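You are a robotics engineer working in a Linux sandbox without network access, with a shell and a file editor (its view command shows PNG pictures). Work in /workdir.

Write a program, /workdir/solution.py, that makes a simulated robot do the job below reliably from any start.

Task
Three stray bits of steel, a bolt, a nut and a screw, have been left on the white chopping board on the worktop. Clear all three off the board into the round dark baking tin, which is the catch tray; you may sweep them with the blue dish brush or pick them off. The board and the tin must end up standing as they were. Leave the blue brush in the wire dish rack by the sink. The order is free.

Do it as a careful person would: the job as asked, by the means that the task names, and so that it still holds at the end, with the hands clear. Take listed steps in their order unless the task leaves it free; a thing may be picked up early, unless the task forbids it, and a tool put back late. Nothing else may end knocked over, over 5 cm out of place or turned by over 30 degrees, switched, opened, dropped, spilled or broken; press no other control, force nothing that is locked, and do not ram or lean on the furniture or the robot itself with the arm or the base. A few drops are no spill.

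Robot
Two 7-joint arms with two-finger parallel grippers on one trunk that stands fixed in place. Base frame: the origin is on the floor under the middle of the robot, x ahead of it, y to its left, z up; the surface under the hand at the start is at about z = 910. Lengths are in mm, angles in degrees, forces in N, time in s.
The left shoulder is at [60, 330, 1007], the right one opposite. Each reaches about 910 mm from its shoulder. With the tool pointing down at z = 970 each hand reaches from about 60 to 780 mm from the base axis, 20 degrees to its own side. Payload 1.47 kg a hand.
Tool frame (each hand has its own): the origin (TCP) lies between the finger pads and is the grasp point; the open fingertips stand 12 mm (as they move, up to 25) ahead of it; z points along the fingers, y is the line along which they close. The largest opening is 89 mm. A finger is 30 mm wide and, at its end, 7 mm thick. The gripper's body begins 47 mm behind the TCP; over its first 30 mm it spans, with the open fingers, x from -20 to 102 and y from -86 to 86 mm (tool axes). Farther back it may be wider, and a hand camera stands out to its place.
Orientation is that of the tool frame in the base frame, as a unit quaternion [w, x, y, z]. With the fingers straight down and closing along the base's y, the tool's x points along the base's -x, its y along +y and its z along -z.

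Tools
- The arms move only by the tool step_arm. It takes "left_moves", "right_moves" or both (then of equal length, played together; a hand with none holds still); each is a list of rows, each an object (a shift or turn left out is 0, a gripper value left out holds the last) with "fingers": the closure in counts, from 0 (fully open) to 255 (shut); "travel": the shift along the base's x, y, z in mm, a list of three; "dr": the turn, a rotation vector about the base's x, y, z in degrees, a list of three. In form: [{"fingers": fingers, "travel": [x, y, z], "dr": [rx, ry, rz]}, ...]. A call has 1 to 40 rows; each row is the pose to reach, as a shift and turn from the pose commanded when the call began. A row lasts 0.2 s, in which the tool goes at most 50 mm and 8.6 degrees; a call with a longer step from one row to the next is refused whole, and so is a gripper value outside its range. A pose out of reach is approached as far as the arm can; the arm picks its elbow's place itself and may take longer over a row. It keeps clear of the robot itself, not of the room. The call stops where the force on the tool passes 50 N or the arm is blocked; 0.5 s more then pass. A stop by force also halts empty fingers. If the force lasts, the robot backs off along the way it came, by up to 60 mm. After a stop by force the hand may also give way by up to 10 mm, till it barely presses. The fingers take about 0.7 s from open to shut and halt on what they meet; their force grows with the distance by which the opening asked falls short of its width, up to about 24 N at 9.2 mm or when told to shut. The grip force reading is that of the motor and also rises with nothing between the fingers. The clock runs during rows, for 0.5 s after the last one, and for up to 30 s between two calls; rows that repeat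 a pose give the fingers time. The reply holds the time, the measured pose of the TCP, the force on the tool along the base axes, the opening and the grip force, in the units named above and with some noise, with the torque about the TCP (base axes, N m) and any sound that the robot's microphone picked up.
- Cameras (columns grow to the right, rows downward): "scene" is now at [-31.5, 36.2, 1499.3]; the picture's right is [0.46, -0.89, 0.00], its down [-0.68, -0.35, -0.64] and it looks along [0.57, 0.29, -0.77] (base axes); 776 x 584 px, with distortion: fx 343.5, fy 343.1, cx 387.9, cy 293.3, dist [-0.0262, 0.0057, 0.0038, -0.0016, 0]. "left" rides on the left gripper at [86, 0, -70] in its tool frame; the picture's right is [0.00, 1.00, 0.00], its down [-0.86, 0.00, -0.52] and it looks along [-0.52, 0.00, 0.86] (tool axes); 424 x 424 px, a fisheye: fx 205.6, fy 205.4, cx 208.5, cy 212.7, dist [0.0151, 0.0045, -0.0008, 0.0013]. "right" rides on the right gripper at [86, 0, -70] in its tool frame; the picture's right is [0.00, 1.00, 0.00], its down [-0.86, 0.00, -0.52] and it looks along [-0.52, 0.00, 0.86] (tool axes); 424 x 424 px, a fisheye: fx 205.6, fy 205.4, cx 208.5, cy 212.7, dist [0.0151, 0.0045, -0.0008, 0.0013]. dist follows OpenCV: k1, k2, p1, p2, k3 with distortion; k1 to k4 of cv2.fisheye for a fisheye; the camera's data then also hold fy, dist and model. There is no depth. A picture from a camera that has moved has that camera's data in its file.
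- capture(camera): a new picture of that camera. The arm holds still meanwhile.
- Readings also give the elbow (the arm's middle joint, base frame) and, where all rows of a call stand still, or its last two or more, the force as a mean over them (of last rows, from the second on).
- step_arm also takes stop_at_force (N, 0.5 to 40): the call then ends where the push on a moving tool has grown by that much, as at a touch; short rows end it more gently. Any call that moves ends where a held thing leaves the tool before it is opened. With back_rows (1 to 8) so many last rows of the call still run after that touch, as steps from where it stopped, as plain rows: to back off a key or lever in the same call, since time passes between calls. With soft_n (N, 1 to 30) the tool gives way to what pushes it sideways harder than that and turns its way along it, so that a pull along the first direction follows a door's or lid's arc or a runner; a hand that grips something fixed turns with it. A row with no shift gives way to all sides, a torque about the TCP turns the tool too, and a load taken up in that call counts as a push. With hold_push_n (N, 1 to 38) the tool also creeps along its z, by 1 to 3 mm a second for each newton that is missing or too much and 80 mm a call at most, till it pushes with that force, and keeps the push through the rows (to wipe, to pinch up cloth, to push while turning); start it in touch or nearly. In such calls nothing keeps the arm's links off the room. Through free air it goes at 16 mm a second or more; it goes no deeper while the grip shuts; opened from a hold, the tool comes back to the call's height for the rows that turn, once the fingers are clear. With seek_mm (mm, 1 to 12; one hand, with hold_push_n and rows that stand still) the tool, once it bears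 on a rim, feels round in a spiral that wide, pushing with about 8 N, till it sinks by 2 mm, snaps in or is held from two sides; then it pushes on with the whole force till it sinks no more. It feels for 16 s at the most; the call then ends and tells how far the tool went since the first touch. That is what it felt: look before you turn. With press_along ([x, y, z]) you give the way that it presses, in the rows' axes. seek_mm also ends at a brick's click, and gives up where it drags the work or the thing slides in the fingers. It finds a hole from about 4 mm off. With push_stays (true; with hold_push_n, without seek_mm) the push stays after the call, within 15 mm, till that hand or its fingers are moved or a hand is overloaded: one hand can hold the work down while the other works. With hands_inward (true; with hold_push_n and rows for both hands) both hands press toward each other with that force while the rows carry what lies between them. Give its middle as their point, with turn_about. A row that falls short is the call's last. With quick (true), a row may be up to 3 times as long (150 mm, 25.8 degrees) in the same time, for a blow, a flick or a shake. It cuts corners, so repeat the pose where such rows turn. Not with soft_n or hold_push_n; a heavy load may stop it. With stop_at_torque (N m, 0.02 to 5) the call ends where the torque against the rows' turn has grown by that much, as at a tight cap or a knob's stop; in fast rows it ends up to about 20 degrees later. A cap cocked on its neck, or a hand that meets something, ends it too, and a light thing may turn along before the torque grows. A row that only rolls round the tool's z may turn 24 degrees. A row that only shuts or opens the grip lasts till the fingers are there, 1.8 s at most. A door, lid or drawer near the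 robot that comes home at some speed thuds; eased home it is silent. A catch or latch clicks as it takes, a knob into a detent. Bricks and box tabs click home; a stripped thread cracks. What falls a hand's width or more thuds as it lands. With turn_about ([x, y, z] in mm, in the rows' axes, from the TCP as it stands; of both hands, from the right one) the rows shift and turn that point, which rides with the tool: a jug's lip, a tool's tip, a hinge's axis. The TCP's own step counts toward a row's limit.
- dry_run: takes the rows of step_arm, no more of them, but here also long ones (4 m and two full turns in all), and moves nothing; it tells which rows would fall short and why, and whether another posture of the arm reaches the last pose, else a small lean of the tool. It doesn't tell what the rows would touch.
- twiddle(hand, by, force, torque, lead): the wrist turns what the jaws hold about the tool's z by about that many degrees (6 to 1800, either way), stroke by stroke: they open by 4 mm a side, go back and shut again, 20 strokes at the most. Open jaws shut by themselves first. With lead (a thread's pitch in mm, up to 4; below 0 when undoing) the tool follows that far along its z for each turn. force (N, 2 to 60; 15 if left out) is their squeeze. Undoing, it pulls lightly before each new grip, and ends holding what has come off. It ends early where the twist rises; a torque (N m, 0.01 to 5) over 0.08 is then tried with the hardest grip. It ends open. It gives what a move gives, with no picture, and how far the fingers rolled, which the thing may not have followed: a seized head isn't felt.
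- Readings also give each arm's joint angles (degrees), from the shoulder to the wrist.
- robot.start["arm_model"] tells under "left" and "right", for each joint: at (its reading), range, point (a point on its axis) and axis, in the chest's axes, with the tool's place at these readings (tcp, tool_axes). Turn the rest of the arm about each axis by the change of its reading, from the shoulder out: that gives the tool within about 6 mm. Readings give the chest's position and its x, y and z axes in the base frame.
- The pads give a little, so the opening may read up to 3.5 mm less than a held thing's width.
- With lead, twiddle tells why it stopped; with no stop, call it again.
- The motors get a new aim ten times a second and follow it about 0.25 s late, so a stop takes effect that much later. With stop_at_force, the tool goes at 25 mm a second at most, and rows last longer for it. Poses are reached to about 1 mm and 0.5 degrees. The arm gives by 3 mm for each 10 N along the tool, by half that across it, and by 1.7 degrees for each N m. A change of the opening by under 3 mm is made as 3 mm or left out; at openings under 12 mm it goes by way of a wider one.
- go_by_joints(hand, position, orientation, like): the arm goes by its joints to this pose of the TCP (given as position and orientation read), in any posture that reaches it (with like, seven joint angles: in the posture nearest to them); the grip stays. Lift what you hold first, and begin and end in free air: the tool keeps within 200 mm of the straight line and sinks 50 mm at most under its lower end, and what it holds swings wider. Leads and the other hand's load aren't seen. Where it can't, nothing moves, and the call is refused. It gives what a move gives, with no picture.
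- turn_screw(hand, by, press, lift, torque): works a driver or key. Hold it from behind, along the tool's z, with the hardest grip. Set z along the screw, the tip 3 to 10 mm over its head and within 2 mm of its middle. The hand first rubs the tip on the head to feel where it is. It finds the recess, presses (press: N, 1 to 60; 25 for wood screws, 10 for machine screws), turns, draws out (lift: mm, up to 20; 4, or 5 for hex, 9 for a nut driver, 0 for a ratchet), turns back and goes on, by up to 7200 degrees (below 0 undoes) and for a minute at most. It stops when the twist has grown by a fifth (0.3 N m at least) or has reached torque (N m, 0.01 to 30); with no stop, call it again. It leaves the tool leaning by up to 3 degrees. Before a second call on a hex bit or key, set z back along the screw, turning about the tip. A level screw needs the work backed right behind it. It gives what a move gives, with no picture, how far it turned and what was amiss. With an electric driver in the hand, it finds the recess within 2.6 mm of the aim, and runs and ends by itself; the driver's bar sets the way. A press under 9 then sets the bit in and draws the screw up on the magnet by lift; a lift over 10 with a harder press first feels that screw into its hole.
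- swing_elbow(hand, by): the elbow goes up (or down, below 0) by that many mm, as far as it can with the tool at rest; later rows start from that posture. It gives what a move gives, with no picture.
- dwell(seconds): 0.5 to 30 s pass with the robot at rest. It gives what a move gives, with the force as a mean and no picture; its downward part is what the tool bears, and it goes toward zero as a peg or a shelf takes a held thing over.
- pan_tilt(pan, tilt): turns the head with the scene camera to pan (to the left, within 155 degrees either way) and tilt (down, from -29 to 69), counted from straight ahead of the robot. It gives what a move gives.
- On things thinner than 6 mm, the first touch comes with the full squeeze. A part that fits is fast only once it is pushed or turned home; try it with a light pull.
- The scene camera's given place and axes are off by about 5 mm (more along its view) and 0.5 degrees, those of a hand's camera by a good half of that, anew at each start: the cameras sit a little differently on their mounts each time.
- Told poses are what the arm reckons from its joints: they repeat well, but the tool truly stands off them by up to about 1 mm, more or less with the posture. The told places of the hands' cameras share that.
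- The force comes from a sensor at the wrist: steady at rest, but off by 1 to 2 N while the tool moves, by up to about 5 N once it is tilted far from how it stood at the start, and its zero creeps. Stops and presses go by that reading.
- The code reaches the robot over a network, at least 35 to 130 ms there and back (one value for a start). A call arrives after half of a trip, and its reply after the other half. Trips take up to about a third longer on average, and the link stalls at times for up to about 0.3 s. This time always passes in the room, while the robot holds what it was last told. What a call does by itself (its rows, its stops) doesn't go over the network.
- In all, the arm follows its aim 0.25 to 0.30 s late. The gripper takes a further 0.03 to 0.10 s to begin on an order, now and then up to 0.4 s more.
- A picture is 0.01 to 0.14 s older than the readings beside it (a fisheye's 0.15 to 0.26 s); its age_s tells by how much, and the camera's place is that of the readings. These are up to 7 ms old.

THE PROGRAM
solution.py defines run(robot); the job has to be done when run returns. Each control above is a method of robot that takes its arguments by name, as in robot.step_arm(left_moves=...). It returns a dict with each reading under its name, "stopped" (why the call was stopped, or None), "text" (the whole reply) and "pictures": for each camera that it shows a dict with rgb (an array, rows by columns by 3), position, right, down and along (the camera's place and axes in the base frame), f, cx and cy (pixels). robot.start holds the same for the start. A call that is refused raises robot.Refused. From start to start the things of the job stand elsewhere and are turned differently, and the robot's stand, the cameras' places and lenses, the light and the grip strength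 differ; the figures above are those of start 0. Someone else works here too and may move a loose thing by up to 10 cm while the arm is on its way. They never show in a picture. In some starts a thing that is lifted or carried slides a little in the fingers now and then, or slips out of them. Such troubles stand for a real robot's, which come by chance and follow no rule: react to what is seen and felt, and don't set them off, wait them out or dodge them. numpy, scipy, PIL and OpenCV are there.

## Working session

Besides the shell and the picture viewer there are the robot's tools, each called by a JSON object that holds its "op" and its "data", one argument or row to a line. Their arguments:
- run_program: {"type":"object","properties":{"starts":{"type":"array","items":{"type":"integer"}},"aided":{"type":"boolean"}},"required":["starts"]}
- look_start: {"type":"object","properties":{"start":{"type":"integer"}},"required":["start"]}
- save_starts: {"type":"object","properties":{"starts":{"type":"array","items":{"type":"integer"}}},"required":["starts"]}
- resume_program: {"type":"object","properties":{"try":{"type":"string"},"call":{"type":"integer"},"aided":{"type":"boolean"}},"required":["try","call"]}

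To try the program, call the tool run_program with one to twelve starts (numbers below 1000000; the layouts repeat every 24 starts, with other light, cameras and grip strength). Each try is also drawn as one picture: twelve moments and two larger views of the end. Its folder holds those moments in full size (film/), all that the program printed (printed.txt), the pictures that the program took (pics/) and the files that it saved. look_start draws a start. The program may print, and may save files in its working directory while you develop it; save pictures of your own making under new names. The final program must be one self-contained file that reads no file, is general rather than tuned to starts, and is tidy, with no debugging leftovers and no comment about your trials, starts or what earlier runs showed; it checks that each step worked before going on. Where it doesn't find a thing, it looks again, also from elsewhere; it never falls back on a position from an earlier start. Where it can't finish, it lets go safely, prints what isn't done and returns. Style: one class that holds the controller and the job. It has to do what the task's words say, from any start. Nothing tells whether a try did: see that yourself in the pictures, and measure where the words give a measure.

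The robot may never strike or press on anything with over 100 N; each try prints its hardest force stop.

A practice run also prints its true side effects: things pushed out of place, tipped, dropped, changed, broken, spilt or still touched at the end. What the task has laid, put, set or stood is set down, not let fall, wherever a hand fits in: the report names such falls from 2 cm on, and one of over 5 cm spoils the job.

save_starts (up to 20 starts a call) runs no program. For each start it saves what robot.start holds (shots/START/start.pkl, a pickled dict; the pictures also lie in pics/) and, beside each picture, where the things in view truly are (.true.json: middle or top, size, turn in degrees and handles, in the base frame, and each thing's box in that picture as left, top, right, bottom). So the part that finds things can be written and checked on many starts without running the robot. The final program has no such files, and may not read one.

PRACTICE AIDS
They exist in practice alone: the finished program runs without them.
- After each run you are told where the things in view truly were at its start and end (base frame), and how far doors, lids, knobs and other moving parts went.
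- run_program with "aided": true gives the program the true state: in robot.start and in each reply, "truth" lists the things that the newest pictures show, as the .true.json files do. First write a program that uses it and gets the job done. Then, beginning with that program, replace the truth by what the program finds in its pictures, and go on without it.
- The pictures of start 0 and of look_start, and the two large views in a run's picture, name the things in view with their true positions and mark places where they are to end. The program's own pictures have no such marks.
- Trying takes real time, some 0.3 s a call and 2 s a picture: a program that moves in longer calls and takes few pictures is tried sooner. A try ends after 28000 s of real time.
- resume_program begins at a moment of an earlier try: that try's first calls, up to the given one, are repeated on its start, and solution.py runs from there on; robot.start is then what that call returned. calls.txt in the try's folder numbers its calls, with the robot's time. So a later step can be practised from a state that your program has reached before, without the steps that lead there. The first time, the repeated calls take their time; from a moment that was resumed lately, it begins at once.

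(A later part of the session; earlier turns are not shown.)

```bash
cd /workdir && ls && wc -l core.py core_v1.py devtail.py devdrop.py && sed -n 1,420p core.py
```

```text
base.py
brief.py
brief2.sh
core.py
core_v1.py
dbg1.py
dbg2.py
devdata.py
devdrop.py
devtail.py
ev.py
ev2.py
ev3.py
lib.py
mont.py
pics
proto.py
proto2.py
proto3.py
runs
shots
solution.py
start0
summ.py
viz
  759 core.py
  726 core_v1.py
   55 devtail.py
   24 devdrop.py
 1564 total
"""Picks three steel bits off the chopping board into the baking tin and lays the brush in the rack.

The left arm does the job and finds everything with its hand camera; the right arm only makes room.
Lengths are in mm and angles in degrees, in the base frame. The hand's yaw is 0 with its camera
toward the robot, and is counted on through full turns, as the wrist joint is.
"""
from itertools import combinations, product
from types import SimpleNamespace

import cv2
import numpy as np
from scipy import ndimage
from scipy.spatial.transform import Rotation


class BoardClearer:
    # The arm and its hand.
    SHOULDER = np.array([60.0, 330.0, 1007.0])
    ARM_REACH = 632.0           # shoulder to wrist, a little short of stretched
    WRIST_BACK, WRIST_SIDE = 247.0, 76.0
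    OPEN = 88.7
    FINGER_HALF_WIDTH, FINGER_THICKNESS = 15.0, 9.0
    HAND_OUTLINE = np.array([(-20, -86), (-20, 86), (20, -86), (20, 86), (102, -45), (102, 45)])
    POINTING_DOWN = Rotation.from_quat([0, 1, 0, 0])

    # Heights and sizes of the things.
    WORKTOP = 910.0
    BOARD_TOP, BOARD_HALF = WORKTOP + 11, np.array([140.0, 100.0])
    TIN_FLOOR, TIN_RIM, TIN_RADIUS = WORKTOP + 4, WORKTOP + 45, 95.0
    RACK_FLOOR, RACK_RIM = WORKTOP + 30, WORKTOP + 129
    RACK_HALF, RACK_MESHES = (171.0, 138.0), (15, 6)
    RACK_LANE = -58.0           # across the rack: the lane between its side and its plate prongs
    BRUSH_LENGTH = 250.0
    BITS = 3
    TIN_SLOTS = ((-22, -32), (-22, 32), (20, 0))    # outward and across, from the tin's middle

    # The hand stays low under the wall cupboard, and rises only in front of it or over the rack.
    LOW, UNDER_CUPBOARD, HIGH, FRONT = WORKTOP + 85, WORKTOP + 120, WORKTOP + 240, 420.0
    OVER_RIM = RACK_RIM + 66
    BOARD_STATIONS, BRUSH_STATIONS, RACK_STATIONS = (330, 190, 50), (470, 330), (610, 710)

    def __init__(self, robot):
        self.robot = robot
        self.state = robot.start
        self.board = self.tin = self.rack = None
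        self.gripping = False
        self.picked_at = None
        self.first_views = []
        self.in_tin = 0
        self.taken_places = []      # of the bits seen in the tin, from its middle
        self.misses = []            # where a bit seemed to lie and none was gripped
        self.lost_at = []           # where a bit left the fingers

    # ---------------------------------------------------------------- geometry

    @staticmethod
    def unit(angle):
        return np.array([np.cos(np.radians(angle)), np.sin(np.radians(angle))])

    @classmethod
    def frame(cls, angle):
        """Rows: the directions along and across something that is turned by this angle."""
        return np.array([cls.unit(angle), cls.unit(angle + 90)])

    @staticmethod
    def nearest(angle, reference, period=360):
        return reference + (angle - reference + period / 2) % period - period / 2

    @staticmethod
    def disk(diameter):
        return cv2.getStructuringElement(cv2.MORPH_ELLIPSE, (diameter, diameter))

    @staticmethod
    def tip_length(opening):
        """How far the fingertips stand ahead of the TCP."""
        return np.interp(opening, [20, 35, 51, 89], [25, 24.3, 22.8, 12])

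    def bearing(self, point):
        return np.degrees(np.arctan2(point[1] - self.SHOULDER[1], point[0] - self.SHOULDER[0]))

    def easy_yaw(self, axis, point):
        """Of the yaws that line the hand up with an axis, the one with the wrist nearest mid-range."""
        return self.nearest(axis, self.bearing(point) - 180, 180)

    def lean_to_reach(self, point):
        """The least outward lean of the fingers with which the arm gets to the point."""
        distance = np.linalg.norm(point[:2] - self.SHOULDER[:2])
        for lean in range(31):
            cos, sin = self.unit(lean)
            out = distance - self.WRIST_BACK * sin - self.WRIST_SIDE * cos
            up = point[2] + self.WRIST_BACK * cos - self.WRIST_SIDE * sin - self.SHOULDER[2]
            if np.hypot(out, up) <= self.ARM_REACH:
                break
        return lean * self.unit(self.bearing(point))

    def orientation(self, yaw, lean):
        leaning = Rotation.from_rotvec([lean[1], -lean[0], 0], degrees=True)
        return leaning * Rotation.from_euler("z", yaw, degrees=True) * self.POINTING_DOWN

    # ---------------------------------------------------------------- moving

    def pose(self, hand="left"):
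        w, x, y, z = self.state[hand + "_orientation"]
        return np.array(self.state[hand + "_position"]), Rotation.from_quat([x, y, z, w])

    @property
    def position(self):
        return self.pose()[0]

    def attitude(self):
        """The yaw and the lean of the left hand as it stands."""
        position, rotation = self.pose()
        pointing = rotation.apply([0, 0, 1])
        sine = np.linalg.norm(pointing[:2])
        lean = pointing[:2] / max(sine, 1e-9) * np.degrees(np.arcsin(sine))
        yaw = (self.orientation(0, lean).inv() * rotation).as_rotvec(degrees=True)[2]
        by_wrist = self.state["left_joint angles"][6] + self.bearing(position) - 180
        return self.nearest(-yaw, by_wrist), lean

    def counts(self, opening):
        return int(np.clip(round(255 * (1 - opening / self.OPEN)), 0, 255))

    def step(self, rows, **options):
        """Plays rows on the left arm; tells whether they ran to their end."""
        self.state = self.robot.step_arm(left_moves=rows, **options)
        return self.state["stopped"] is None

    def move(self, target, yaw=None, lean=None, opening=None, stride=40.0):
        """Goes straight to the target; tells whether the hand got there."""
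        target = np.array(target, float)
        start, rotation = self.pose()
        yaw_now, lean_now = self.attitude()
        turn = 0.0 if yaw is None else yaw - yaw_now
        tilt = (self.lean_to_reach(target) if lean is None else np.array(lean)) - lean_now
        count = max(np.linalg.norm(target - start) / stride, (abs(turn) + np.linalg.norm(tilt)) / 8)
        rows = []
        for share in np.linspace(0, 1, int(count) + 2)[1:]:
            aim = self.orientation(yaw_now + share * turn, lean_now + share * tilt)
            rows.append({"travel": (share * (target - start)).tolist(),
                         "dr": (aim * rotation.inv()).as_rotvec(degrees=True).tolist()})
        if opening is not None:
            rows += [dict(rows[-1]) for _ in range(4 - len(rows))]
            rows[0]["fingers"] = self.counts(opening)
        if not self.step(rows[:40]):
            return False
        if len(rows) > 40:
            return self.move(target, yaw, lean, opening, stride)
        return np.linalg.norm(self.position - target) < 8

    def rise(self, height, stride=40.0):
        return self.move([*self.position[:2], height], stride=stride)

    def travel(self, target, yaw, lean=None, opening=OPEN):
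        """Takes the hand to the target, changing between low and high only in front of the cupboard."""
        x, y, z = self.position
        opening = None if self.gripping else opening
        via = []
        if z < self.UNDER_CUPBOARD < target[2]:
            via = [([min(x, self.FRONT), y, height], None) for height in (self.LOW + 10, self.HIGH)]
        elif target[2] < self.UNDER_CUPBOARD < z:
            via = [([min(x, self.FRONT), y, self.HIGH], None)]
            via += [([min(target[0], self.FRONT), target[1], height], yaw) for height in (self.HIGH, target[2])]
        return (all(self.move(point, turn, opening=opening) for point, turn in via)
                and self.move(target, yaw, lean, opening))

    def hover(self, centre, angle, opening, height=LOW):
        """Lines the hand up with an axis, its fingertips right over this place."""
        lean = self.lean_to_reach(np.array([*centre, height]))
        tcp = centre - self.tip_length(opening) * np.sin(np.radians(lean))
        return self.travel([*tcp, height], self.easy_yaw(angle, centre), lean, opening)

    def lower(self, height, beyond=8.0, force=3.0):
        """Feels straight down, slowly near the expected height; gives the height of the touch, if any."""
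        for goal, pace, limit in ((height + 7, 12.0, 6.0), (height - beyond, 1.5, force)):
            depth = self.position[2] - goal
            depths = np.linspace(0, depth, int(abs(depth) / pace) + 2)[1:].tolist()
            if depth > 0 and not self.step([{"travel": [0.0, 0.0, -d]} for d in depths], stop_at_force=limit):
                return self.position[2]
        return None

    def slide(self, shift, force):
        """Eases the fingertips up off what they touch and pushes them gently sideways."""
        shifts = np.linspace((0, 0), shift, int(np.linalg.norm(shift) / 4) + 2).tolist()
        return self.step([{"travel": [x, y, 2.5]} for x, y in shifts], stop_at_force=force)

    def grip(self, ease):
        """Eases the fingertips up off what they touch, so that they drag nothing, and shuts them."""
        self.gripping = True
        self.picked_at = self.position, self.attitude()[0]
        self.step([{"travel": [0.0, 0.0, ease]}, {"travel": [0.0, 0.0, ease], "fingers": 255}])
        return self.holding()

    def let_go(self, height=LOW):
        """Opens just enough to leave what is held, and draws the hand straight up."""
        self.gripping = False
        self.step([{"fingers": self.counts(self.state["left_width"] + 13)}])
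        self.rise(max(height, self.position[2]), stride=25)

    def holding(self):
        """Whether something is between the shut fingers; a slack grip is first given time to close."""
        if self.gripping and self.state["left_grip_force"] < 12:
            self.step([{"fingers": 255}] * 3)
        return self.gripping and self.state["left_width"] > 2

    def carry(self, target, yaw=None, stride=40.0):
        """Moves what the hand holds; tells whether it arrived, still held."""
        arrived = self.holding() and self.move(target, yaw, stride=stride)
        return self.holding() and arrived

    def put_back(self):
        """Frees the hand; what it still holds is set down where it was taken."""
        if self.holding():
            place, yaw = self.picked_at
            self.travel([*place[:2], place[2] + 60], yaw)
            self.lower(place[2], beyond=30)
        self.let_go()

    def park_right_arm(self):
        start = self.pose("right")[0]
        shift = np.array([280.0, -350.0, max(start[2], self.HIGH)]) - start
        shares = np.linspace(0, 1, int(np.linalg.norm(shift) / 40) + 5)[1:]
        rows = [{"travel": (s * shift).tolist(), "dr": [0.0, 0.0, -25.0 * s]} for s in shares.tolist()]
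        self.state = self.robot.step_arm(right_moves=rows)
        return self.state["stopped"] is None

    # ---------------------------------------------------------------- pictures

    def look(self):
        picture = self.robot.capture(camera="left")["pictures"]["left"]
        return self.as_view(picture, *self.pose(), self.state["left_width"])

    @staticmethod
    def as_view(picture, tcp, rotation, opening):
        rgb = np.asarray(picture["rgb"], np.float32)
        return SimpleNamespace(
            rgb=rgb, grey=rgb.mean(axis=2), eye=np.array(picture["position"], float),
            axes=np.array([picture[axis] for axis in ("right", "down", "along")], float),
            focal=np.array([picture["f"], picture["fy"]]), dist=picture["dist"],
            middle=np.array([picture["cx"], picture["cy"]]),
            tcp=tcp, tool=rotation.as_matrix(), opening=opening)

    def survey(self, stations, shift=0.0):
        """Views from high in front of the wall cupboard, one at each of these y."""
        views = []
        for y in stations:
            over_rack = y >= self.RACK_STATIONS[0]
            point = [self.FRONT + 50 * over_rack - shift, y - shift, self.HIGH]
            if self.travel(point, min(-90, self.bearing(point) - 75), lean=(12, 4 * over_rack)):
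                views.append(self.look())
        return views

    def look_closely(self, spot, yaw, offsets):
        """Low views; an offset tells how far along and across the hand its camera is off the spot."""
        views = []
        for offset in offsets:
            point = spot + (np.array(offset) - [86, 0]) @ self.frame(yaw + 180)
            if self.travel([*point, self.LOW + 10], yaw):
                views.append(self.look())
        return views

    @staticmethod
    def sample(view, image, points):
        """What the image shows at these points, and which of them the hand leaves in sight."""
        rays = (points - view.eye).astype(np.float32)
        local = rays @ view.axes.T
        off_axis = np.hypot(local[..., 0], local[..., 1]) + 1e-6
        angle = np.arctan2(off_axis, local[..., 2])
        bent = angle * np.polyval([*view.dist[::-1], 1], angle ** 2)
        pixel = view.middle + view.focal * local[..., :2] * (bent / off_axis)[..., None]
        pixel = pixel.astype(np.float32)
        values = cv2.remap(image, pixel[..., 0], pixel[..., 1], cv2.INTER_LINEAR)
        seen = (bent < 1.13) & (pixel.min(axis=-1) > 2) & (pixel.max(axis=-1) < len(image) - 3)

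        # In the tool's axes: where each ray enters and leaves the slab that the fingers stand in.
        rays, eye = rays @ view.tool, (view.eye - view.tcp) @ view.tool
        inward, side = np.maximum(-rays[..., 0], 1e-6), np.abs(rays[..., 1])
        enter = (eye[0] - 19) / inward
        leave = np.minimum((eye[0] + 19) / inward, (30 - eye[2]) / np.maximum(rays[..., 2], 1e-6))
        depth, gap = eye[2] + enter * rays[..., 2], view.opening / 2
        finger = (depth < 30) & (side * leave > gap - 5) & ((side * enter < gap + 20) | (depth < -15))
        return values, seen & ~finger & (depth > -35)

    @staticmethod
    def grid(centre, half, cell):
        """The x and y of the cells of a square map."""
        steps = np.arange(-(half // cell), half // cell + 1) * float(cell)
        return np.dstack(np.meshgrid(centre[0] + steps, centre[1] + steps, indexing="ij"))

    def plan(self, view, image, grid, height):
        """The image as a map of the level plane at this height."""
        return self.sample(view, image, np.dstack([grid, np.full(grid.shape[:2], height)]))

    def wire_map(self, view, grid, height):
        """Brings out thin bright lines, on a grid of 2 mm."""
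        level, seen = self.plan(view, np.log(view.grey + 12), grid, height)
        ridges = cv2.morphologyEx(cv2.GaussianBlur(level, (0, 0), 0.7), cv2.MORPH_TOPHAT, self.disk(7))
        return np.minimum(ridges, 0.5), seen

    @staticmethod
    def merge(maps):
        """The mean of several maps, each where it is in sight, and where any of them is."""
        total = sum(values * seen for values, seen in maps).astype(np.float32)
        weight = sum(seen.astype(np.float32) for _, seen in maps)
        return total / np.maximum(weight, 1), np.minimum(weight, 1)

    def contrast(self, maps, thing, around, least_seen):
        """For each cell: how far the maps under a thing's mask lie above those round it."""
        layers = np.dstack(self.merge(maps))
        inner, outer = (cv2.filter2D(layers, -1, mask / mask.sum(), borderType=cv2.BORDER_CONSTANT)
                        for mask in (thing, around))
        inside, outside = (a[..., 0] / np.maximum(a[..., 1], 0.05) for a in (inner, outer))
        return (inside - outside) * np.minimum(inner[..., 1] / least_seen, 1)

    @staticmethod
    def best_match(grid, scores, least):
        """The place and angle of the highest score, given a map of scores for each angle."""
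        angle, score = max(scores.items(), key=lambda item: item[1].max())
        centre = grid[np.unravel_index(score.argmax(), score.shape)]
        return SimpleNamespace(centre=centre, angle=angle, score=score.max()) if score.max() > least else None

    # ---------------------------------------------------------------- finding things

    def beyond_edge(self, points, centre, angle, half):
        """How far the points lie outside a rectangle; below 0 inside it."""
        return (np.abs((points - centre) @ self.frame(angle).T) - half).max(axis=-1)

    def find_board(self, views, near=(540, 240), half=400):
        grid, patch = self.grid(near, half, 3), self.grid((0, 0), 192, 3)
        maps = [self.plan(view, np.clip((view.rgb.min(axis=2) - 50) / 50, 0, 1), grid, self.BOARD_TOP)
                for view in views]
        scores = {}
        for angle in range(-90, 90, 2):
            beyond = self.beyond_edge(patch, 0, angle, self.BOARD_HALF)
            board = np.interp(beyond, [-18, -8, 0], [1, 7, 0])
            scores[angle] = self.contrast(maps, board, np.interp(beyond, [0, 8, 18], [0, 1, 0]), 0.8)
        return self.best_match(grid, scores, 0.5)

    def find_tin(self, views, near=(540, 40), half=400):
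        grid, radius = self.grid(near, half, 2), np.linalg.norm(self.grid((0, 0), 116, 2), axis=2)
        maps = [self.wire_map(view, grid, self.TIN_RIM) for view in views]
        scores = []
        for size in self.TIN_RADIUS + np.arange(-3, 4, 1.5):
            rim, beside = (np.exp(-((np.abs(radius - size) - off) / 2.5) ** 2) for off in (0, 9))
            scores.append(self.contrast(maps, rim, beside, 0.55))
        return self.best_match(grid, {0: np.max(scores, axis=0)}, 0.13)

    def find_rack(self, views):
        """The rack, by the grid of wires in its floor; its far end, in plain sight, counts most."""
        grid, patch = self.grid((540, 770), 340, 2), self.grid((0, 0), 230, 2)
        maps = [self.wire_map(view, grid, self.RACK_FLOOR) for view in views]
        pitch = 2 * np.array(self.RACK_HALF) / self.RACK_MESHES
        scores = {}
        for angle in range(-12, 13):
            local = patch @ self.frame(angle).T
            off_wire = np.abs((local + self.RACK_HALF + pitch / 2) % pitch - pitch / 2)
            wires = np.exp(-(off_wire.min(axis=2) / 2.5) ** 2)
            beyond = self.beyond_edge(patch, 0, angle, self.RACK_HALF)
            floor, margin = beyond < 4, (beyond > 8) & (beyond < 30)
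            weight = 1 + 4 * (local[..., 0] > self.RACK_HALF[0] - 1.5 * pitch[0])
            gaps = (wires < 0.1) * floor + 5 * wires * margin
            scores[angle] = self.contrast(maps, weight * wires * floor, weight * gaps, 0.95)
        return self.best_match(grid, scores, 0.13)

    def as_thing(self, points, weights=None):
        """The middle, direction and size of a long patch of map points."""
        mean = np.average(points, axis=0, weights=weights)
        axis = np.linalg.eigh(np.cov(points.T, aweights=weights))[1][:, 1]
        angle = np.degrees(np.arctan2(axis[1], axis[0]))
        low, high = np.percentile((points - mean) @ self.frame(angle).T, [0.5, 99.5], axis=0)
        return SimpleNamespace(centre=mean + self.unit(angle) * (low[0] + high[0]) / 2, angle=angle,
                               length=high[0] - low[0], width=high[1] - low[1], points=points)

    def blobs(self, maps, grid, threshold, floor):
        """The patches of about a bit's size in maps of 1 mm cells, the clearest first."""
        smooth = cv2.GaussianBlur(self.merge(maps)[0], (0, 0), 1.0)
        mask = smooth > np.maximum(threshold, 0.3 * cv2.dilate(smooth, self.disk(13)))
        labels, _ = ndimage.label(cv2.morphologyEx(mask.astype(np.uint8), cv2.MORPH_CLOSE, self.disk(7)))
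        found = []
        for label, box in enumerate(ndimage.find_objects(labels), 1):
            patch = labels[box] == label
            if patch.sum() >= 40:
                bit = self.as_thing(grid[box][patch], smooth[box][patch])
                bit.score, bit.floor = float(smooth[box][patch].sum()), floor
                if bit.length < 85:
                    found.append(bit)
        return sorted(found, key=lambda bit: -bit.score)

    def brightness(self, view, grid, floor):
        """A map of log brightness at the height of a bit that lies on this floor."""
        level, seen = self.plan(view, np.log(view.grey + 20), grid, floor + 3)
        return cv2.GaussianBlur(level, (0, 0), 0.6), seen

    def wide_and_dark(self, level, on_board):
        """The patches that are far darker than the board and too wide for a bit."""
        dark = (level < np.median(level[on_board]) - 0.7).astype(np.uint8)
        wide = cv2.morphologyEx(dark, cv2.MORPH_OPEN, self.disk(13))
        return ndimage.binary_propagation(wide, mask=dark)

    def find_bits_on_board(self, views):
        """Steel is about as bright as the board, so it is told by its sharp edges."""
        grid = self.grid(self.board.centre, 180, 1)
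        # The near end may overhang the worktop, and its edge would then show against the bright floor.
        middle = self.board.centre + 6 * self.unit(self.board.angle)
        on_board = self.beyond_edge(grid, middle, self.board.angle, self.BOARD_HALF - (11, 5)) < 0
        maps = []
        for view in views:
            level, seen = self.brightness(view, grid, self.BOARD_TOP)
            # The worktop, also through the hanging hole, is left out by its outline at both heights.
            under = self.brightness(view, grid, self.WORKTOP - 3)[0]
            worktop = self.wide_and_dark(level, on_board) | self.wide_and_dark(under, on_board)
            seen &= on_board & (cv2.dilate(worktop.astype(np.uint8), self.disk(7)) == 0)
            maps.append((cv2.morphologyEx(level, cv2.MORPH_GRADIENT, self.disk(3)), seen))
        return [bit for bit in self.blobs(maps, grid, 0.11, self.BOARD_TOP) if bit.width > 6]

    def gleam(self, view, grid, floor):
        """Brings out small bright things that lie on a dark floor."""
        level, seen = self.brightness(view, grid, floor)
        return cv2.morphologyEx(level, cv2.MORPH_TOPHAT, self.disk(9)), seen

    def off_tin_middle(self, view, grid):
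```

```bash
cd /workdir && sed -n 420,760p core.py; cat devtail.py devdrop.py
```

```text
    def off_tin_middle(self, view, grid):
        """How far from the tin's axis each cell lies, and its line of sight at the rim's height."""
        share = (view.eye[2] - self.TIN_RIM) / (view.eye[2] - self.TIN_FLOOR)
        at_rim = view.eye[:2] + share * (grid - view.eye[:2])
        return np.linalg.norm([grid, at_rim] - self.tin.centre, axis=-1)

    def find_bits_in_tin(self, views):
        grid, maps = self.grid(self.tin.centre, 110, 1), []
        for view in views:
            gleam, seen = self.gleam(view, grid, self.TIN_FLOOR)
            on_floor, at_rim = self.off_tin_middle(view, grid)
            maps.append((gleam, seen & (on_floor < self.TIN_RADIUS - 18) & (at_rim < self.TIN_RADIUS - 12)))
        return self.blobs(maps, grid, 0.25, self.TIN_FLOOR)

    def find_bits_on_worktop(self, views):
        """The worktop has bright flecks of its own: what the first views already show is left out."""
        grid = self.grid(np.mean([view.eye[:2] for view in views], axis=0), 170, 1)
        bare = self.beyond_edge(grid, self.board.centre, self.board.angle, self.BOARD_HALF) > 3
        ahead, left = np.moveaxis(grid - self.board.centre, -1, 0)
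        bare &= (left < 0) | (left < 170) & (ahead < 40)        # clear of the rack and the kitchen roll
        flecks = self.merge([self.gleam(view, grid, self.WORKTOP - 3) for view in self.first_views])[0]
        flecks = 1.5 * cv2.dilate(flecks, self.disk(7))
        maps = []
        for view in views:
            gleam, seen = self.gleam(view, grid, self.WORKTOP)
            on_floor, at_rim = self.off_tin_middle(view, grid)
            seen &= bare & (on_floor > self.TIN_RADIUS - 12) & (at_rim > self.TIN_RADIUS + 8)
            maps.append((np.maximum(gleam - flecks, 0), seen))
        return [bit for bit in self.blobs(maps, grid, 0.25, self.WORKTOP) if bit.width > 3.5 and bit.length < 45]

    def blue(self, view):
        _, green, blue = cv2.split(cv2.GaussianBlur(view.rgb, (0, 0), 0.8))
        mask = ((blue - green > 0.27 * blue) & (blue > 45)).astype(np.uint8)
        return cv2.morphologyEx(mask, cv2.MORPH_CLOSE, self.disk(5)).astype(np.float32)

    def outline_of_brush(self, view, grid, height):
        """The largest blue patch, as it would lie at this height."""
        blue = self.plan(view, self.blue(view), grid, height)[0] > 0.5
        labels, _ = ndimage.label(cv2.dilate(blue.astype(np.uint8), self.disk(7)))
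        patch = blue & (labels == np.bincount(labels[blue], minlength=1).argmax())
        return self.as_thing(grid[patch]) if patch.sum() > 200 else None

    def find_brush(self, views):
        """The brush in space: its two ends lie where their lines of sight from two views meet."""
        grid, level = self.grid((520, 480), 540, 3), self.WORKTOP + 20
        outlines = [(view.eye, self.outline_of_brush(view, grid, level)) for view in views]
        found = []
        for pair in combinations([(eye, flat) for eye, flat in outlines if flat], 2):
            (first, _), (second, _) = pair
            ends, misfit = [], 0.0
            for side in (-0.5, 0.5):
                rays = []
                for eye, flat in pair:
                    axis = self.unit(self.nearest(flat.angle, pair[0][1].angle, 180))
                    rays.append([*flat.centre + side * flat.length * axis, level] - eye)
                runs = np.linalg.lstsq(np.transpose([rays[0], -rays[1]]), second - first, rcond=None)[0]
                points = [first, second] + runs[:, None] * rays
                ends.append(points.mean(axis=0))
                misfit += np.linalg.norm(points[0] - points[1])
            middle, span = np.mean(ends, axis=0), ends[1] - ends[0]
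            slope = span[2] / np.linalg.norm(span[:2])      # a small one is only its raised head
            found.append(SimpleNamespace(
                centre=middle[:2], height=middle[2], angle=np.degrees(np.arctan2(span[1], span[0])),
                slope=slope if abs(slope) > 0.3 else 0.0,
                misfit=misfit + abs(np.linalg.norm(span) - self.BRUSH_LENGTH)))
        brush = min(found, key=lambda candidate: candidate.misfit, default=None)
        return brush if brush and brush.misfit < 60 else None

    def refind_brush(self, view, brush):
        """The brush in one close view, at the height and slope that it had."""
        grid = self.grid(brush.centre, 260, 2)
        height = brush.height + brush.slope * (grid - brush.centre) @ self.unit(brush.angle)
        now = self.outline_of_brush(view, grid, height)
        if not now or abs(now.length * np.hypot(1, brush.slope) - self.BRUSH_LENGTH) > 50:
            return None
        now.angle = self.nearest(now.angle, brush.angle, 180)
        now.height, now.slope = brush.height, brush.slope
        return now

    def search(self, name, find, stations, views=()):
        """Finds a thing in these views, or else in new ones, taken each time from a little elsewhere."""
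        found = find(views) if views else None
        for shift in (25, 70, 0):
            if not found:
                views = self.survey(stations, shift)
                found = find(views) if views else None
        if not found:
            raise LookupError(f"the {name} was not found")
        return found

    # ---------------------------------------------------------------- the bits

    def bits_on_board(self):
        """Looks the board over from close by, and follows it if it has been moved."""
        for _ in range(3):
            views = self.look_closely(self.board.centre, -180, [(70, 0), (-35, 0)])
            board = self.find_board(views, self.board.centre, 300) if len(views) == 2 else None
            settled = board and np.linalg.norm(board.centre - self.board.centre) < 30
            self.board = board or self.search("board", self.find_board, self.BOARD_STATIONS)
            if settled:
                return self.find_bits_on_board(views)
        raise LookupError("the board could not be looked over")

    def bits_on_worktop(self):
        """Searches where a bit was last lost, then round the board, till one is plainly seen."""
        spots = self.board.centre + [(0, -150), (0, 150), (170, -30)] @ self.frame(self.board.angle)
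        bits = []
        for spot in [*self.lost_at[-1:], *spots, self.tin.centre]:
            views = self.look_closely(spot, self.bearing(spot) - 180, [(50, -35), (0, 35)])
            bits += self.find_bits_on_worktop(views) if views else []
            if self.worth_trying(bits, 100):
                break
        return bits

    def look_into_tin(self):
        """Notes where bits lie in the tin; this also counts one that has slipped into it."""
        for offset in ((20, 0), (50, 30)):
            views = self.look_closely(self.tin.centre, self.bearing(self.tin.centre) - 180, [offset])
            tin = self.find_tin(views, self.tin.centre, 240) if views else None
            if tin:
                self.tin = tin
                self.taken_places = [bit.centre - tin.centre for bit in self.find_bits_in_tin(views)
                                     if bit.score > 40 for _ in range(2 if bit.length > 40 else 1)]
                if len(self.taken_places) >= self.in_tin:
                    break
        self.in_tin = max(self.in_tin, len(self.taken_places))

    def missed(self, bit):
        return sum(np.linalg.norm(place - bit.centre) < 8 for place in self.misses)

    def worth_trying(self, bits, least_score):
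        return [bit for bit in bits if bit.score > least_score and self.missed(bit) < 4]

    def obstacles(self, bit, neighbours):
        """Points that the fingers must miss as they come down, and points that they must miss as they grip."""
        others = [other.points for other in neighbours
                  if other.score > 0.3 * bit.score and np.linalg.norm(other.centre - bit.centre) > 8]
        near = self.grid(bit.centre, 72, 3).reshape(-1, 2)
        off_tin = np.linalg.norm(near - self.tin.centre, axis=1) - self.TIN_RADIUS
        board = self.beyond_edge(near, self.board.centre, self.board.angle, self.BOARD_HALF) < 0
        return (np.vstack([*others, near[off_tin < 4]]),
                np.vstack([*others, near[(off_tin < -10) | board & (bit.floor == self.WORKTOP)]]))

    def plan_grip(self, bit, neighbours):
        """Where the fingers come down, clear of what lies by the bit, and how they then slide to it."""
        obstacles, margin = self.obstacles(bit, neighbours), 6 + 2 * self.missed(bit)
        is_round = bit.length < 26
        natural = self.bearing(bit.centre) if is_round else bit.angle
        runs = (0, -12, 12, -24, 24) if bit.floor == self.WORKTOP else (0,)
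        plans = []
        for turn, shift, slack, run in product(range(-90, 90, 15), range(-12, 13, 3), (20, 14, 8), runs):
            angle = natural + turn
            slide = run * self.unit(angle)
            centre = bit.centre + shift * self.unit(angle) - slide
            opening = max(np.ptp(bit.points @ self.unit(angle + 90)), 14) + slack
            footprint = self.FINGER_HALF_WIDTH, opening / 2 + self.FINGER_THICKNESS
            clearance = sum(self.beyond_edge(points, place, angle, footprint).min(initial=margin)
                            for points, place in zip(obstacles, (centre, centre + slide)))
            effort = 0.4 * (abs(shift) - slack) + 0.2 * abs(run) + abs(turn) * (0.02 if is_round else 0.15)
            plans.append(SimpleNamespace(centre=centre, angle=angle, opening=opening, slide=slide,
                                         cost=effort - 1.5 * clearance))
        return min(plans, key=lambda plan: plan.cost)

    def next_bit(self):
        """The bit to take next and all that were seen with it, or None if there is none to take."""
        bits, some_missing = self.bits_on_board(), self.in_tin < self.BITS
        likely = self.worth_trying(bits, 15 if some_missing else 40)
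        if likely:
            return min(likely, key=lambda bit: self.plan_grip(bit, bits).cost + 20 * self.missed(bit)
                       - min(bit.score, 40)), bits
        if some_missing:
            bits += self.bits_on_worktop()
            likely = self.worth_trying(bits, 50)
        return (max(likely, key=lambda bit: bit.score / (1 + self.missed(bit))), bits) if likely else None

    def pick_bit(self, bit, neighbours):
        """Looks at the bit again from right above it, feels down round it, grips it and lifts it."""
        plan = self.plan_grip(bit, neighbours)
        if not self.hover(plan.centre, plan.angle, self.OPEN):
            return False
        find = self.find_bits_on_worktop if bit.floor == self.WORKTOP else self.find_bits_on_board
        seen = find([self.look()])
        same = [other for other in seen
                if np.linalg.norm(other.centre - bit.centre) < 8 and other.score > 0.4 * bit.score]
        if not same and not self.missed(bit):
            return False
        plan = self.plan_grip((same or [bit])[0], neighbours + seen)
        if not self.hover(plan.centre, plan.angle, plan.opening):
            return False
        expected = bit.floor + self.tip_length(plan.opening) + 0.25 * np.linalg.norm(self.attitude()[1])
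        touch = self.lower(expected)
        if touch is not None and touch < expected + 15 and plan.slide.any():
            self.slide(plan.slide, force=4.0)
            touch = self.lower(expected)
        if touch is not None and touch < expected + 4 and self.grip(ease=1.2):
            self.rise(self.LOW, stride=20)
            return True
        self.let_go()
        return False

    def free_slot(self):
        """A place on the tin's floor that is clear of the bits in it."""
        slots = np.roll(self.TIN_SLOTS, -self.in_tin, axis=0) @ self.frame(self.bearing(self.tin.centre))
        return self.tin.centre + max(slots, key=lambda slot: min(
            [40, *(np.linalg.norm(slot - place) for place in self.taken_places)]))

    def put_in_tin(self):
        """Carries the held bit over the tin, makes sure that the tin is there, and sets the bit down."""
        for _ in range(4):
            if not (self.holding() and self.hover(self.free_slot(), self.bearing(self.tin.centre), 0)):
                break
            tin = self.find_tin([self.look()], self.tin.centre, 240)
            settled = tin and np.linalg.norm(tin.centre - self.tin.centre) < 12
            self.tin = tin or self.search("tin", self.find_tin, self.BOARD_STATIONS)
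            if settled:
                expected = self.TIN_FLOOR + self.tip_length(0)
                touch = self.lower(expected)
                if self.holding() and touch is not None and touch < expected + 18:
                    self.let_go()
                    return True
                self.rise(self.LOW)
        self.lost_at.append(self.position[:2])
        self.put_back()
        return False

    def clear_board(self):
        """Moves the bits into the tin one by one; tells whether all are in it and none on the board."""
        self.first_views = self.survey(self.BOARD_STATIONS)
        self.board = self.search("board", self.find_board, self.BOARD_STATIONS, self.first_views)
        self.tin = self.search("tin", self.find_tin, self.BOARD_STATIONS, self.first_views)
        for _ in range(24):
            choice = self.next_bit()
            if not choice:
                return self.in_tin >= self.BITS
            if self.pick_bit(*choice):
                self.in_tin += self.put_in_tin()
                self.look_into_tin()
            else:
                self.misses.append(choice[0].centre)
        return False

    # ---------------------------------------------------------------- the brush

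    def beyond_rack(self, points):
        return self.beyond_edge(points, self.rack.centre, self.rack.angle, self.RACK_HALF)

    def lies_in_rack(self, brush):
        ends = brush.centre + np.outer([-0.5, 0.5], self.unit(brush.angle)) * self.BRUSH_LENGTH
        return self.beyond_rack(ends).max() < 12 and brush.height < self.RACK_FLOOR + 60

    def cramped(self, brush):
        """Whether the brush lies outside the rack, but so close that the hand would meet the rim."""
        body = brush.centre + self.HAND_OUTLINE @ self.frame(self.easy_yaw(brush.angle, brush.centre) + 180)
        return self.beyond_rack(brush.centre) > 10 and self.beyond_rack(body).min() < 30

    def draw_brush_out(self, brush):
        """Reaches in under the rack's rim with slanting, shut fingers and rakes the brush away."""
        inward = self.unit(self.nearest(brush.angle + 90, self.rack.angle + 90, 180))
        yaw, lean = self.easy_yaw(brush.angle, brush.centre), 45 * inward
        if (self.travel([*brush.centre - 140 * inward, self.WORKTOP + 72], yaw, lean, opening=0)
                and self.slide(140 * inward, force=4.0)):
            self.lower(self.WORKTOP + 40, beyond=20)
            self.slide(-120 * inward, force=8.0)
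        self.move(self.position + [*-40 * inward, 40], lean=lean, stride=15)
        self.rise(self.LOW)

    def pick_brush(self, brush):
        """Follows the brush till it is seen right under the hand, then grips it by its middle."""
        opening, height = 51, self.OVER_RIM if self.beyond_rack(brush.centre) <= 10 else self.LOW + 7
        for _ in range(3):
            if not self.hover(brush.centre, brush.angle, opening, height):
                return False
            before, brush = brush, self.refind_brush(self.look(), brush)
            if not brush or height < self.OVER_RIM and self.beyond_rack(brush.centre) <= 10 or self.cramped(brush):
                return False
            if np.linalg.norm(brush.centre - before.centre) < 20 and abs(brush.angle - before.angle) < 10:
                break
        if not self.hover(brush.centre, brush.angle, opening, height):
            return False
        expected = brush.height - 18 + self.tip_length(opening)
        touch = self.lower(expected + 5, beyond=20)
        if (touch is None or touch < expected + 18) and self.grip(ease=4.0):
            if self.carry([*self.position[:2], height], stride=20):
                return True
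        self.let_go(height)
        return False

    def lay_in_rack(self):
        """Carries the brush low to the rack, lifts it over the side and sets it down along the free lane."""
        spot = self.rack.centre + self.RACK_LANE * self.unit(self.rack.angle + 90)
        beside = spot - (80, 225) @ self.frame(self.rack.angle)
        route = [[*spot, self.OVER_RIM], [*spot, self.RACK_RIM + 20]]
        if self.position[2] < self.RACK_RIM:
            route = [[*beside, self.LOW], [*beside, self.OVER_RIM], *route]
        if all(self.carry(point, self.rack.angle - 180) for point in route):
            expected = self.RACK_FLOOR + 27
            touch = self.lower(expected, beyond=12, force=5.0)
            if touch is not None and touch < expected + 30:
                return self.let_go(self.OVER_RIM)
        if self.position[2] > self.LOW + 15 or self.beyond_rack(self.position[:2]) < 0:
            self.rise(self.OVER_RIM)
        self.put_back()

    def put_brush_away(self):
        """Tells whether the brush was seen to lie in the rack."""
        for _ in range(8):
            views = self.survey(self.RACK_STATIONS)
            self.rack = self.search("rack", self.find_rack, self.RACK_STATIONS, views)
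            brush = self.find_brush(views)
            if brush and self.lies_in_rack(brush):
                return True
            views += self.survey(self.BRUSH_STATIONS)
            brush = self.search("brush", self.find_brush, self.BRUSH_STATIONS[::-1] + self.RACK_STATIONS, views)
            if self.lies_in_rack(brush):
                return True
            if self.cramped(brush):
                self.draw_brush_out(brush)
            elif self.pick_brush(brush):
                self.lay_in_rack()
        return False

    # ---------------------------------------------------------------- the job

    def run(self):
        self.park_right_arm()
        for task, complaint in ((self.put_brush_away, "the brush is not in the rack"),
                                (self.clear_board, "not all three bits are in the tin")):
            try:
                done = task()
            except (LookupError, self.robot.Refused) as error:
                done, complaint = False, f"{complaint} ({error})"
            if self.gripping:
                self.put_back()
            if not done:
                print("Not done:", complaint)
        self.travel([self.FRONT, self.SHOULDER[1], self.HIGH], -180)


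def run(robot):
    BoardClearer(robot).run()


# ======================================================================= DEV ONLY
import pickle, time, sys
np.set_printoptions(precision=1, suppress=True, linewidth=220)
def _fmt(o):
    if isinstance(o, SimpleNamespace):
        if hasattr(o, 'rgb'): return 'view'
        return '{' + ' '.join(f"{k[:3]}={_fmt(v)}" for k, v in vars(o).items() if k != 'points') + '}'
    if isinstance(o, (list, tuple)): return '[' + ', '.join(_fmt(v) for v in o) + ']'
    if isinstance(o, (float, np.floating)): return f"{o:.2f}" if abs(o) < 2 else f"{o:.1f}"
    return str(o)
class Spy:
    def __init__(s, r, dev): s.r, s.d, s.start, s.Refused = r, dev, r.start, r.Refused
    def step_arm(s, **k):
        try: l = s.r.step_arm(**k)
        except s.r.Refused as e: s.d.log('REFUSED', e); print('REFUSED', e); raise
        h = 'left' if 'left_moves' in k else 'right'
        extra = [x for x in l['text'].split('\n') if not x.startswith(('t:', 'left_', 'right_', 'chest', 'head', 'left joints', 'right joints', 'stopped'))]
        s.d.log(f"  {l['t']} {h[0]} n{len(k[h+'_moves'])}", l[h+'_position'], 'F', l[h+'_wrist_force'], 'w', l[h+'_width'], l[h+'_grip_force'], 'J', np.round(l[h+'_joint angles']).astype(int), 'Ez', round(l[h+'_elbow'][2]), (l['stopped'] or '')[:120], extra or '')
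        if l['stopped'] and not k.get('stop_at_force'): s.d.note(f"STOP t={l['t']} {np.array(l[h+'_position'])} {l['stopped'][:90]}")
        s.d.minE = min(s.d.minE, l['left_elbow'][2]); return l
    def capture(s, **k):
        r = s.r.capture(**k); d = s.d
        for t in r.get('truth', []):
            o = d.T.get(t['name'])
            if t['name'] == 'dish rack' and 'top' not in t: d.T['rack body'] = t; continue
            if o and 'centre' in t and 'centre' in o and np.linalg.norm(np.array(o['centre']) - t['centre']) > 3: d.log('   MOVED', t['name'], o['centre'], t['centre'], t.get('yaw'), t.get('tilt'))
            d.T[t['name']] = t
        p = dict(r['pictures'][k['camera']]); p.pop('rgb')
        tag = '/'.join(sys._getframe(i).f_code.co_name for i in (2, 3, 4))
        d.shots.append(dict(tag=tag, pic=p, truth=dict(d.T), width=d.state['left_width'], tcp=d.state['left_position'], q=d.state['left_orientation']))
        d.log(f"  pic {len(d.shots)-1} {tag}")
        pickle.dump(d.shots, open('shots.pkl', 'wb')); return r
class Dev(BoardClearer):
    def __init__(s, robot):
        s.f = open('log.txt', 'w'); s.T = {t['name']: t for t in robot.start.get('truth', []) if t['name'] != 'dish rack' or 'top' in t}; s.shots = []; s.notes = []; s.minE = 1e9
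        super().__init__(Spy(robot, s))
    def log(s, *a): print(*a, file=s.f, flush=True)
    def note(s, t): s.notes.append(t); s.log('NOTE', t)
def _wrap(name):
    f = getattr(BoardClearer, name)
    def g(s, *a, **k):
        t0 = time.process_time(); r = f(s, *a, **k); s.log(name, '->', _fmt(r), f"({time.process_time()-t0:.1f}s)")
        if name in ('pick_bit', 'put_in_tin', 'pick_brush', 'find_board', 'find_tin', 'find_rack', 'refind_brush') and not r: s.note(f"{name} failed t={s.state['t']}")
        if name == 'look_into_tin' and len(s.taken_places) != s.in_tin: s.note(f"count {len(s.taken_places)} vs {s.in_tin}")
        if name == 'put_back': s.note(f"put_back t={s.state['t']}")
        return r
    setattr(Dev, name, g)
for _n in dir(BoardClearer):
    if _n.startswith(('find_', 'refind_', 'pick_', 'put_', 'look_into', 'lay_', 'lies_', 'cramped', 'draw_', 'plan_grip_x', 'clear_', 'bits_on')) or _n in ('lower', 'grip'): _wrap(_n)
def run(robot):
    d = Dev(robot)
    try: d.run()
    finally: print(f"t={d.state['t']} pics={len(d.shots)} minElbow={d.minE:.0f} in_tin={d.in_tin}", *[n for n in d.notes if not n.startswith("put_")][:10], sep=' | ')

DROP_BITS, DROP_BRUSH = 2, 1
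_step = Spy.step_arm
def _dropping(s, **k):
    d = s.d
    if not hasattr(d, 'rng'):
        d.rng = np.random.default_rng(int(np.asarray(s.start['pictures']['left']['rgb']).sum()) % 100000); d.nb = d.nr = 0; d.last = -1
    names = [sys._getframe(i).f_code.co_name for i in range(1, 6)]
    rows = k.get('left_moves')
    far = rows and 'travel' in rows[-1] and np.linalg.norm(rows[-1]['travel'][:2]) > 120
    bit = far and d.gripping and 'put_in_tin' in names and d.nb < DROP_BITS and d.last != d.in_tin
    brush = far and d.gripping and 'lay_in_rack' in names and d.nr < DROP_BRUSH and d.state["left_position"][2] > 1080
    if not (bit or brush): return _step(s, **k)
    if bit: d.nb += 1; d.last = d.in_tin
    else: d.nr += 1
    share = d.rng.uniform(0.3, 0.65) if bit else d.rng.uniform(0.3, 0.55)
    n = max(2, round(share * len(rows))); end = rows[-1]
    rows = [{'travel': (np.array(end['travel']) * share * i / n).tolist(), 'dr': (np.array(end['dr']) * share * i / n).tolist()} for i in range(1, n + 1)]
    rows[-1]['fingers'] = d.counts(d.state['left_width'] + 25)
    rows.append(dict(rows[-1]))
    _step(s, left_moves=rows); l = dict(_step(s, left_moves=[{'fingers': 255}] * 3))
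    l['stopped'] = 'dropped'; d.note(f"DROP {'bit' if bit else 'brush'} at {np.array(l['left_position'])}")
    return l
Spy.step_arm = _dropping
```

```bash
cd /workdir && cat brief.py brief2.sh summ.py; ls runs | tail -40
```

```text
import sys,re
r,t0,t1=sys.argv[1],float(sys.argv[2]),float(sys.argv[3]); t=0; mode=sys.argv[4] if len(sys.argv)>4 else ''
for l in open(f'runs/{r}/log.txt'):
    m=re.match(r'  (\d+\.\d) [lr] n',l)
    if m: t=float(m.group(1))
    if not t0<=t<=t1: continue
    l=l.rstrip()
    if m:
        if 'm' in mode or 'stopped' in l or 'reach' in l: print(re.sub(r' J \[.*?\] Ez \d+','',l).replace('stopped in row','STOP').replace('(left hand): the force on the tool','')[:125])
    elif l.startswith('  pic'):
        if 'p' in mode: print(l[:40])
    elif l.startswith(('find_board','find_tin','bits_on','look_into','put_back','NOTE put','NOTE pick','find_rack')) and 'None (' not in l[:20] and 'a' not in mode: continue
    else: print(t,re.sub(r' flo=\d+.0| \(\d.\ds\)|cen=|ang=|len=|wid=|sco=','',l).replace('find_bits_','')[:210])
grep -B8 -A0 -m$2 "^draw_brush_out" runs/$1/log.txt | sed 's/stopped in row/STOP/; s/(left hand): the force on the tool//; s/; the comm.*//' | cut -c1-165
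import sys,glob,pickle,numpy as np
for r in sorted(glob.glob(f'runs/{sys.argv[1]}_*')):
    sh=pickle.load(open(r+'/shots.pkl','rb')); T=sh[-1]['truth']; T0=sh[3]['truth']
    tin=np.array(T['sandwich tin']['centre'][:2])
    d=[round(float(np.linalg.norm(np.array(T[n]['centre'][:2])-tin))) if n in T else None for n in ('bolt','steel nut','steel screw')]
    b=np.array(T['dish brush']['centre'])-T['dish rack']['top']
    mv=lambda n:np.round(np.array(T[n]['centre'])-T0[n]['centre']).tolist() if n in T0 else None
    moved=[l.strip()[6:] for l in open(r+'/log.txt') if 'MOVED' in l and any(k in l for k in ('board','tin','roll','rack'))]
    print(r[5:],'from tin',d,'brush',b,'board',mv('chopping board'),'tin',mv('sandwich tin'),moved or '')
005_start2
005_start3
005_start5
005_start8
006_start24
006_start26
007_start25
007_start29
007_start32
007_start35
008_start2
008_start27
008_start28
008_start30
008_start31
008_start33
008_start34
008_start36
009_start2
009_start31
009_start37
009_start49
009_start51
009_start52
009_start53
009_start54
010_start55
010_start56
010_start57
010_start58
010_start59
010_start60
011_start55
011_start56
011_start58
011_start60
012_start55
012_start56
012_start58
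012_start60
```

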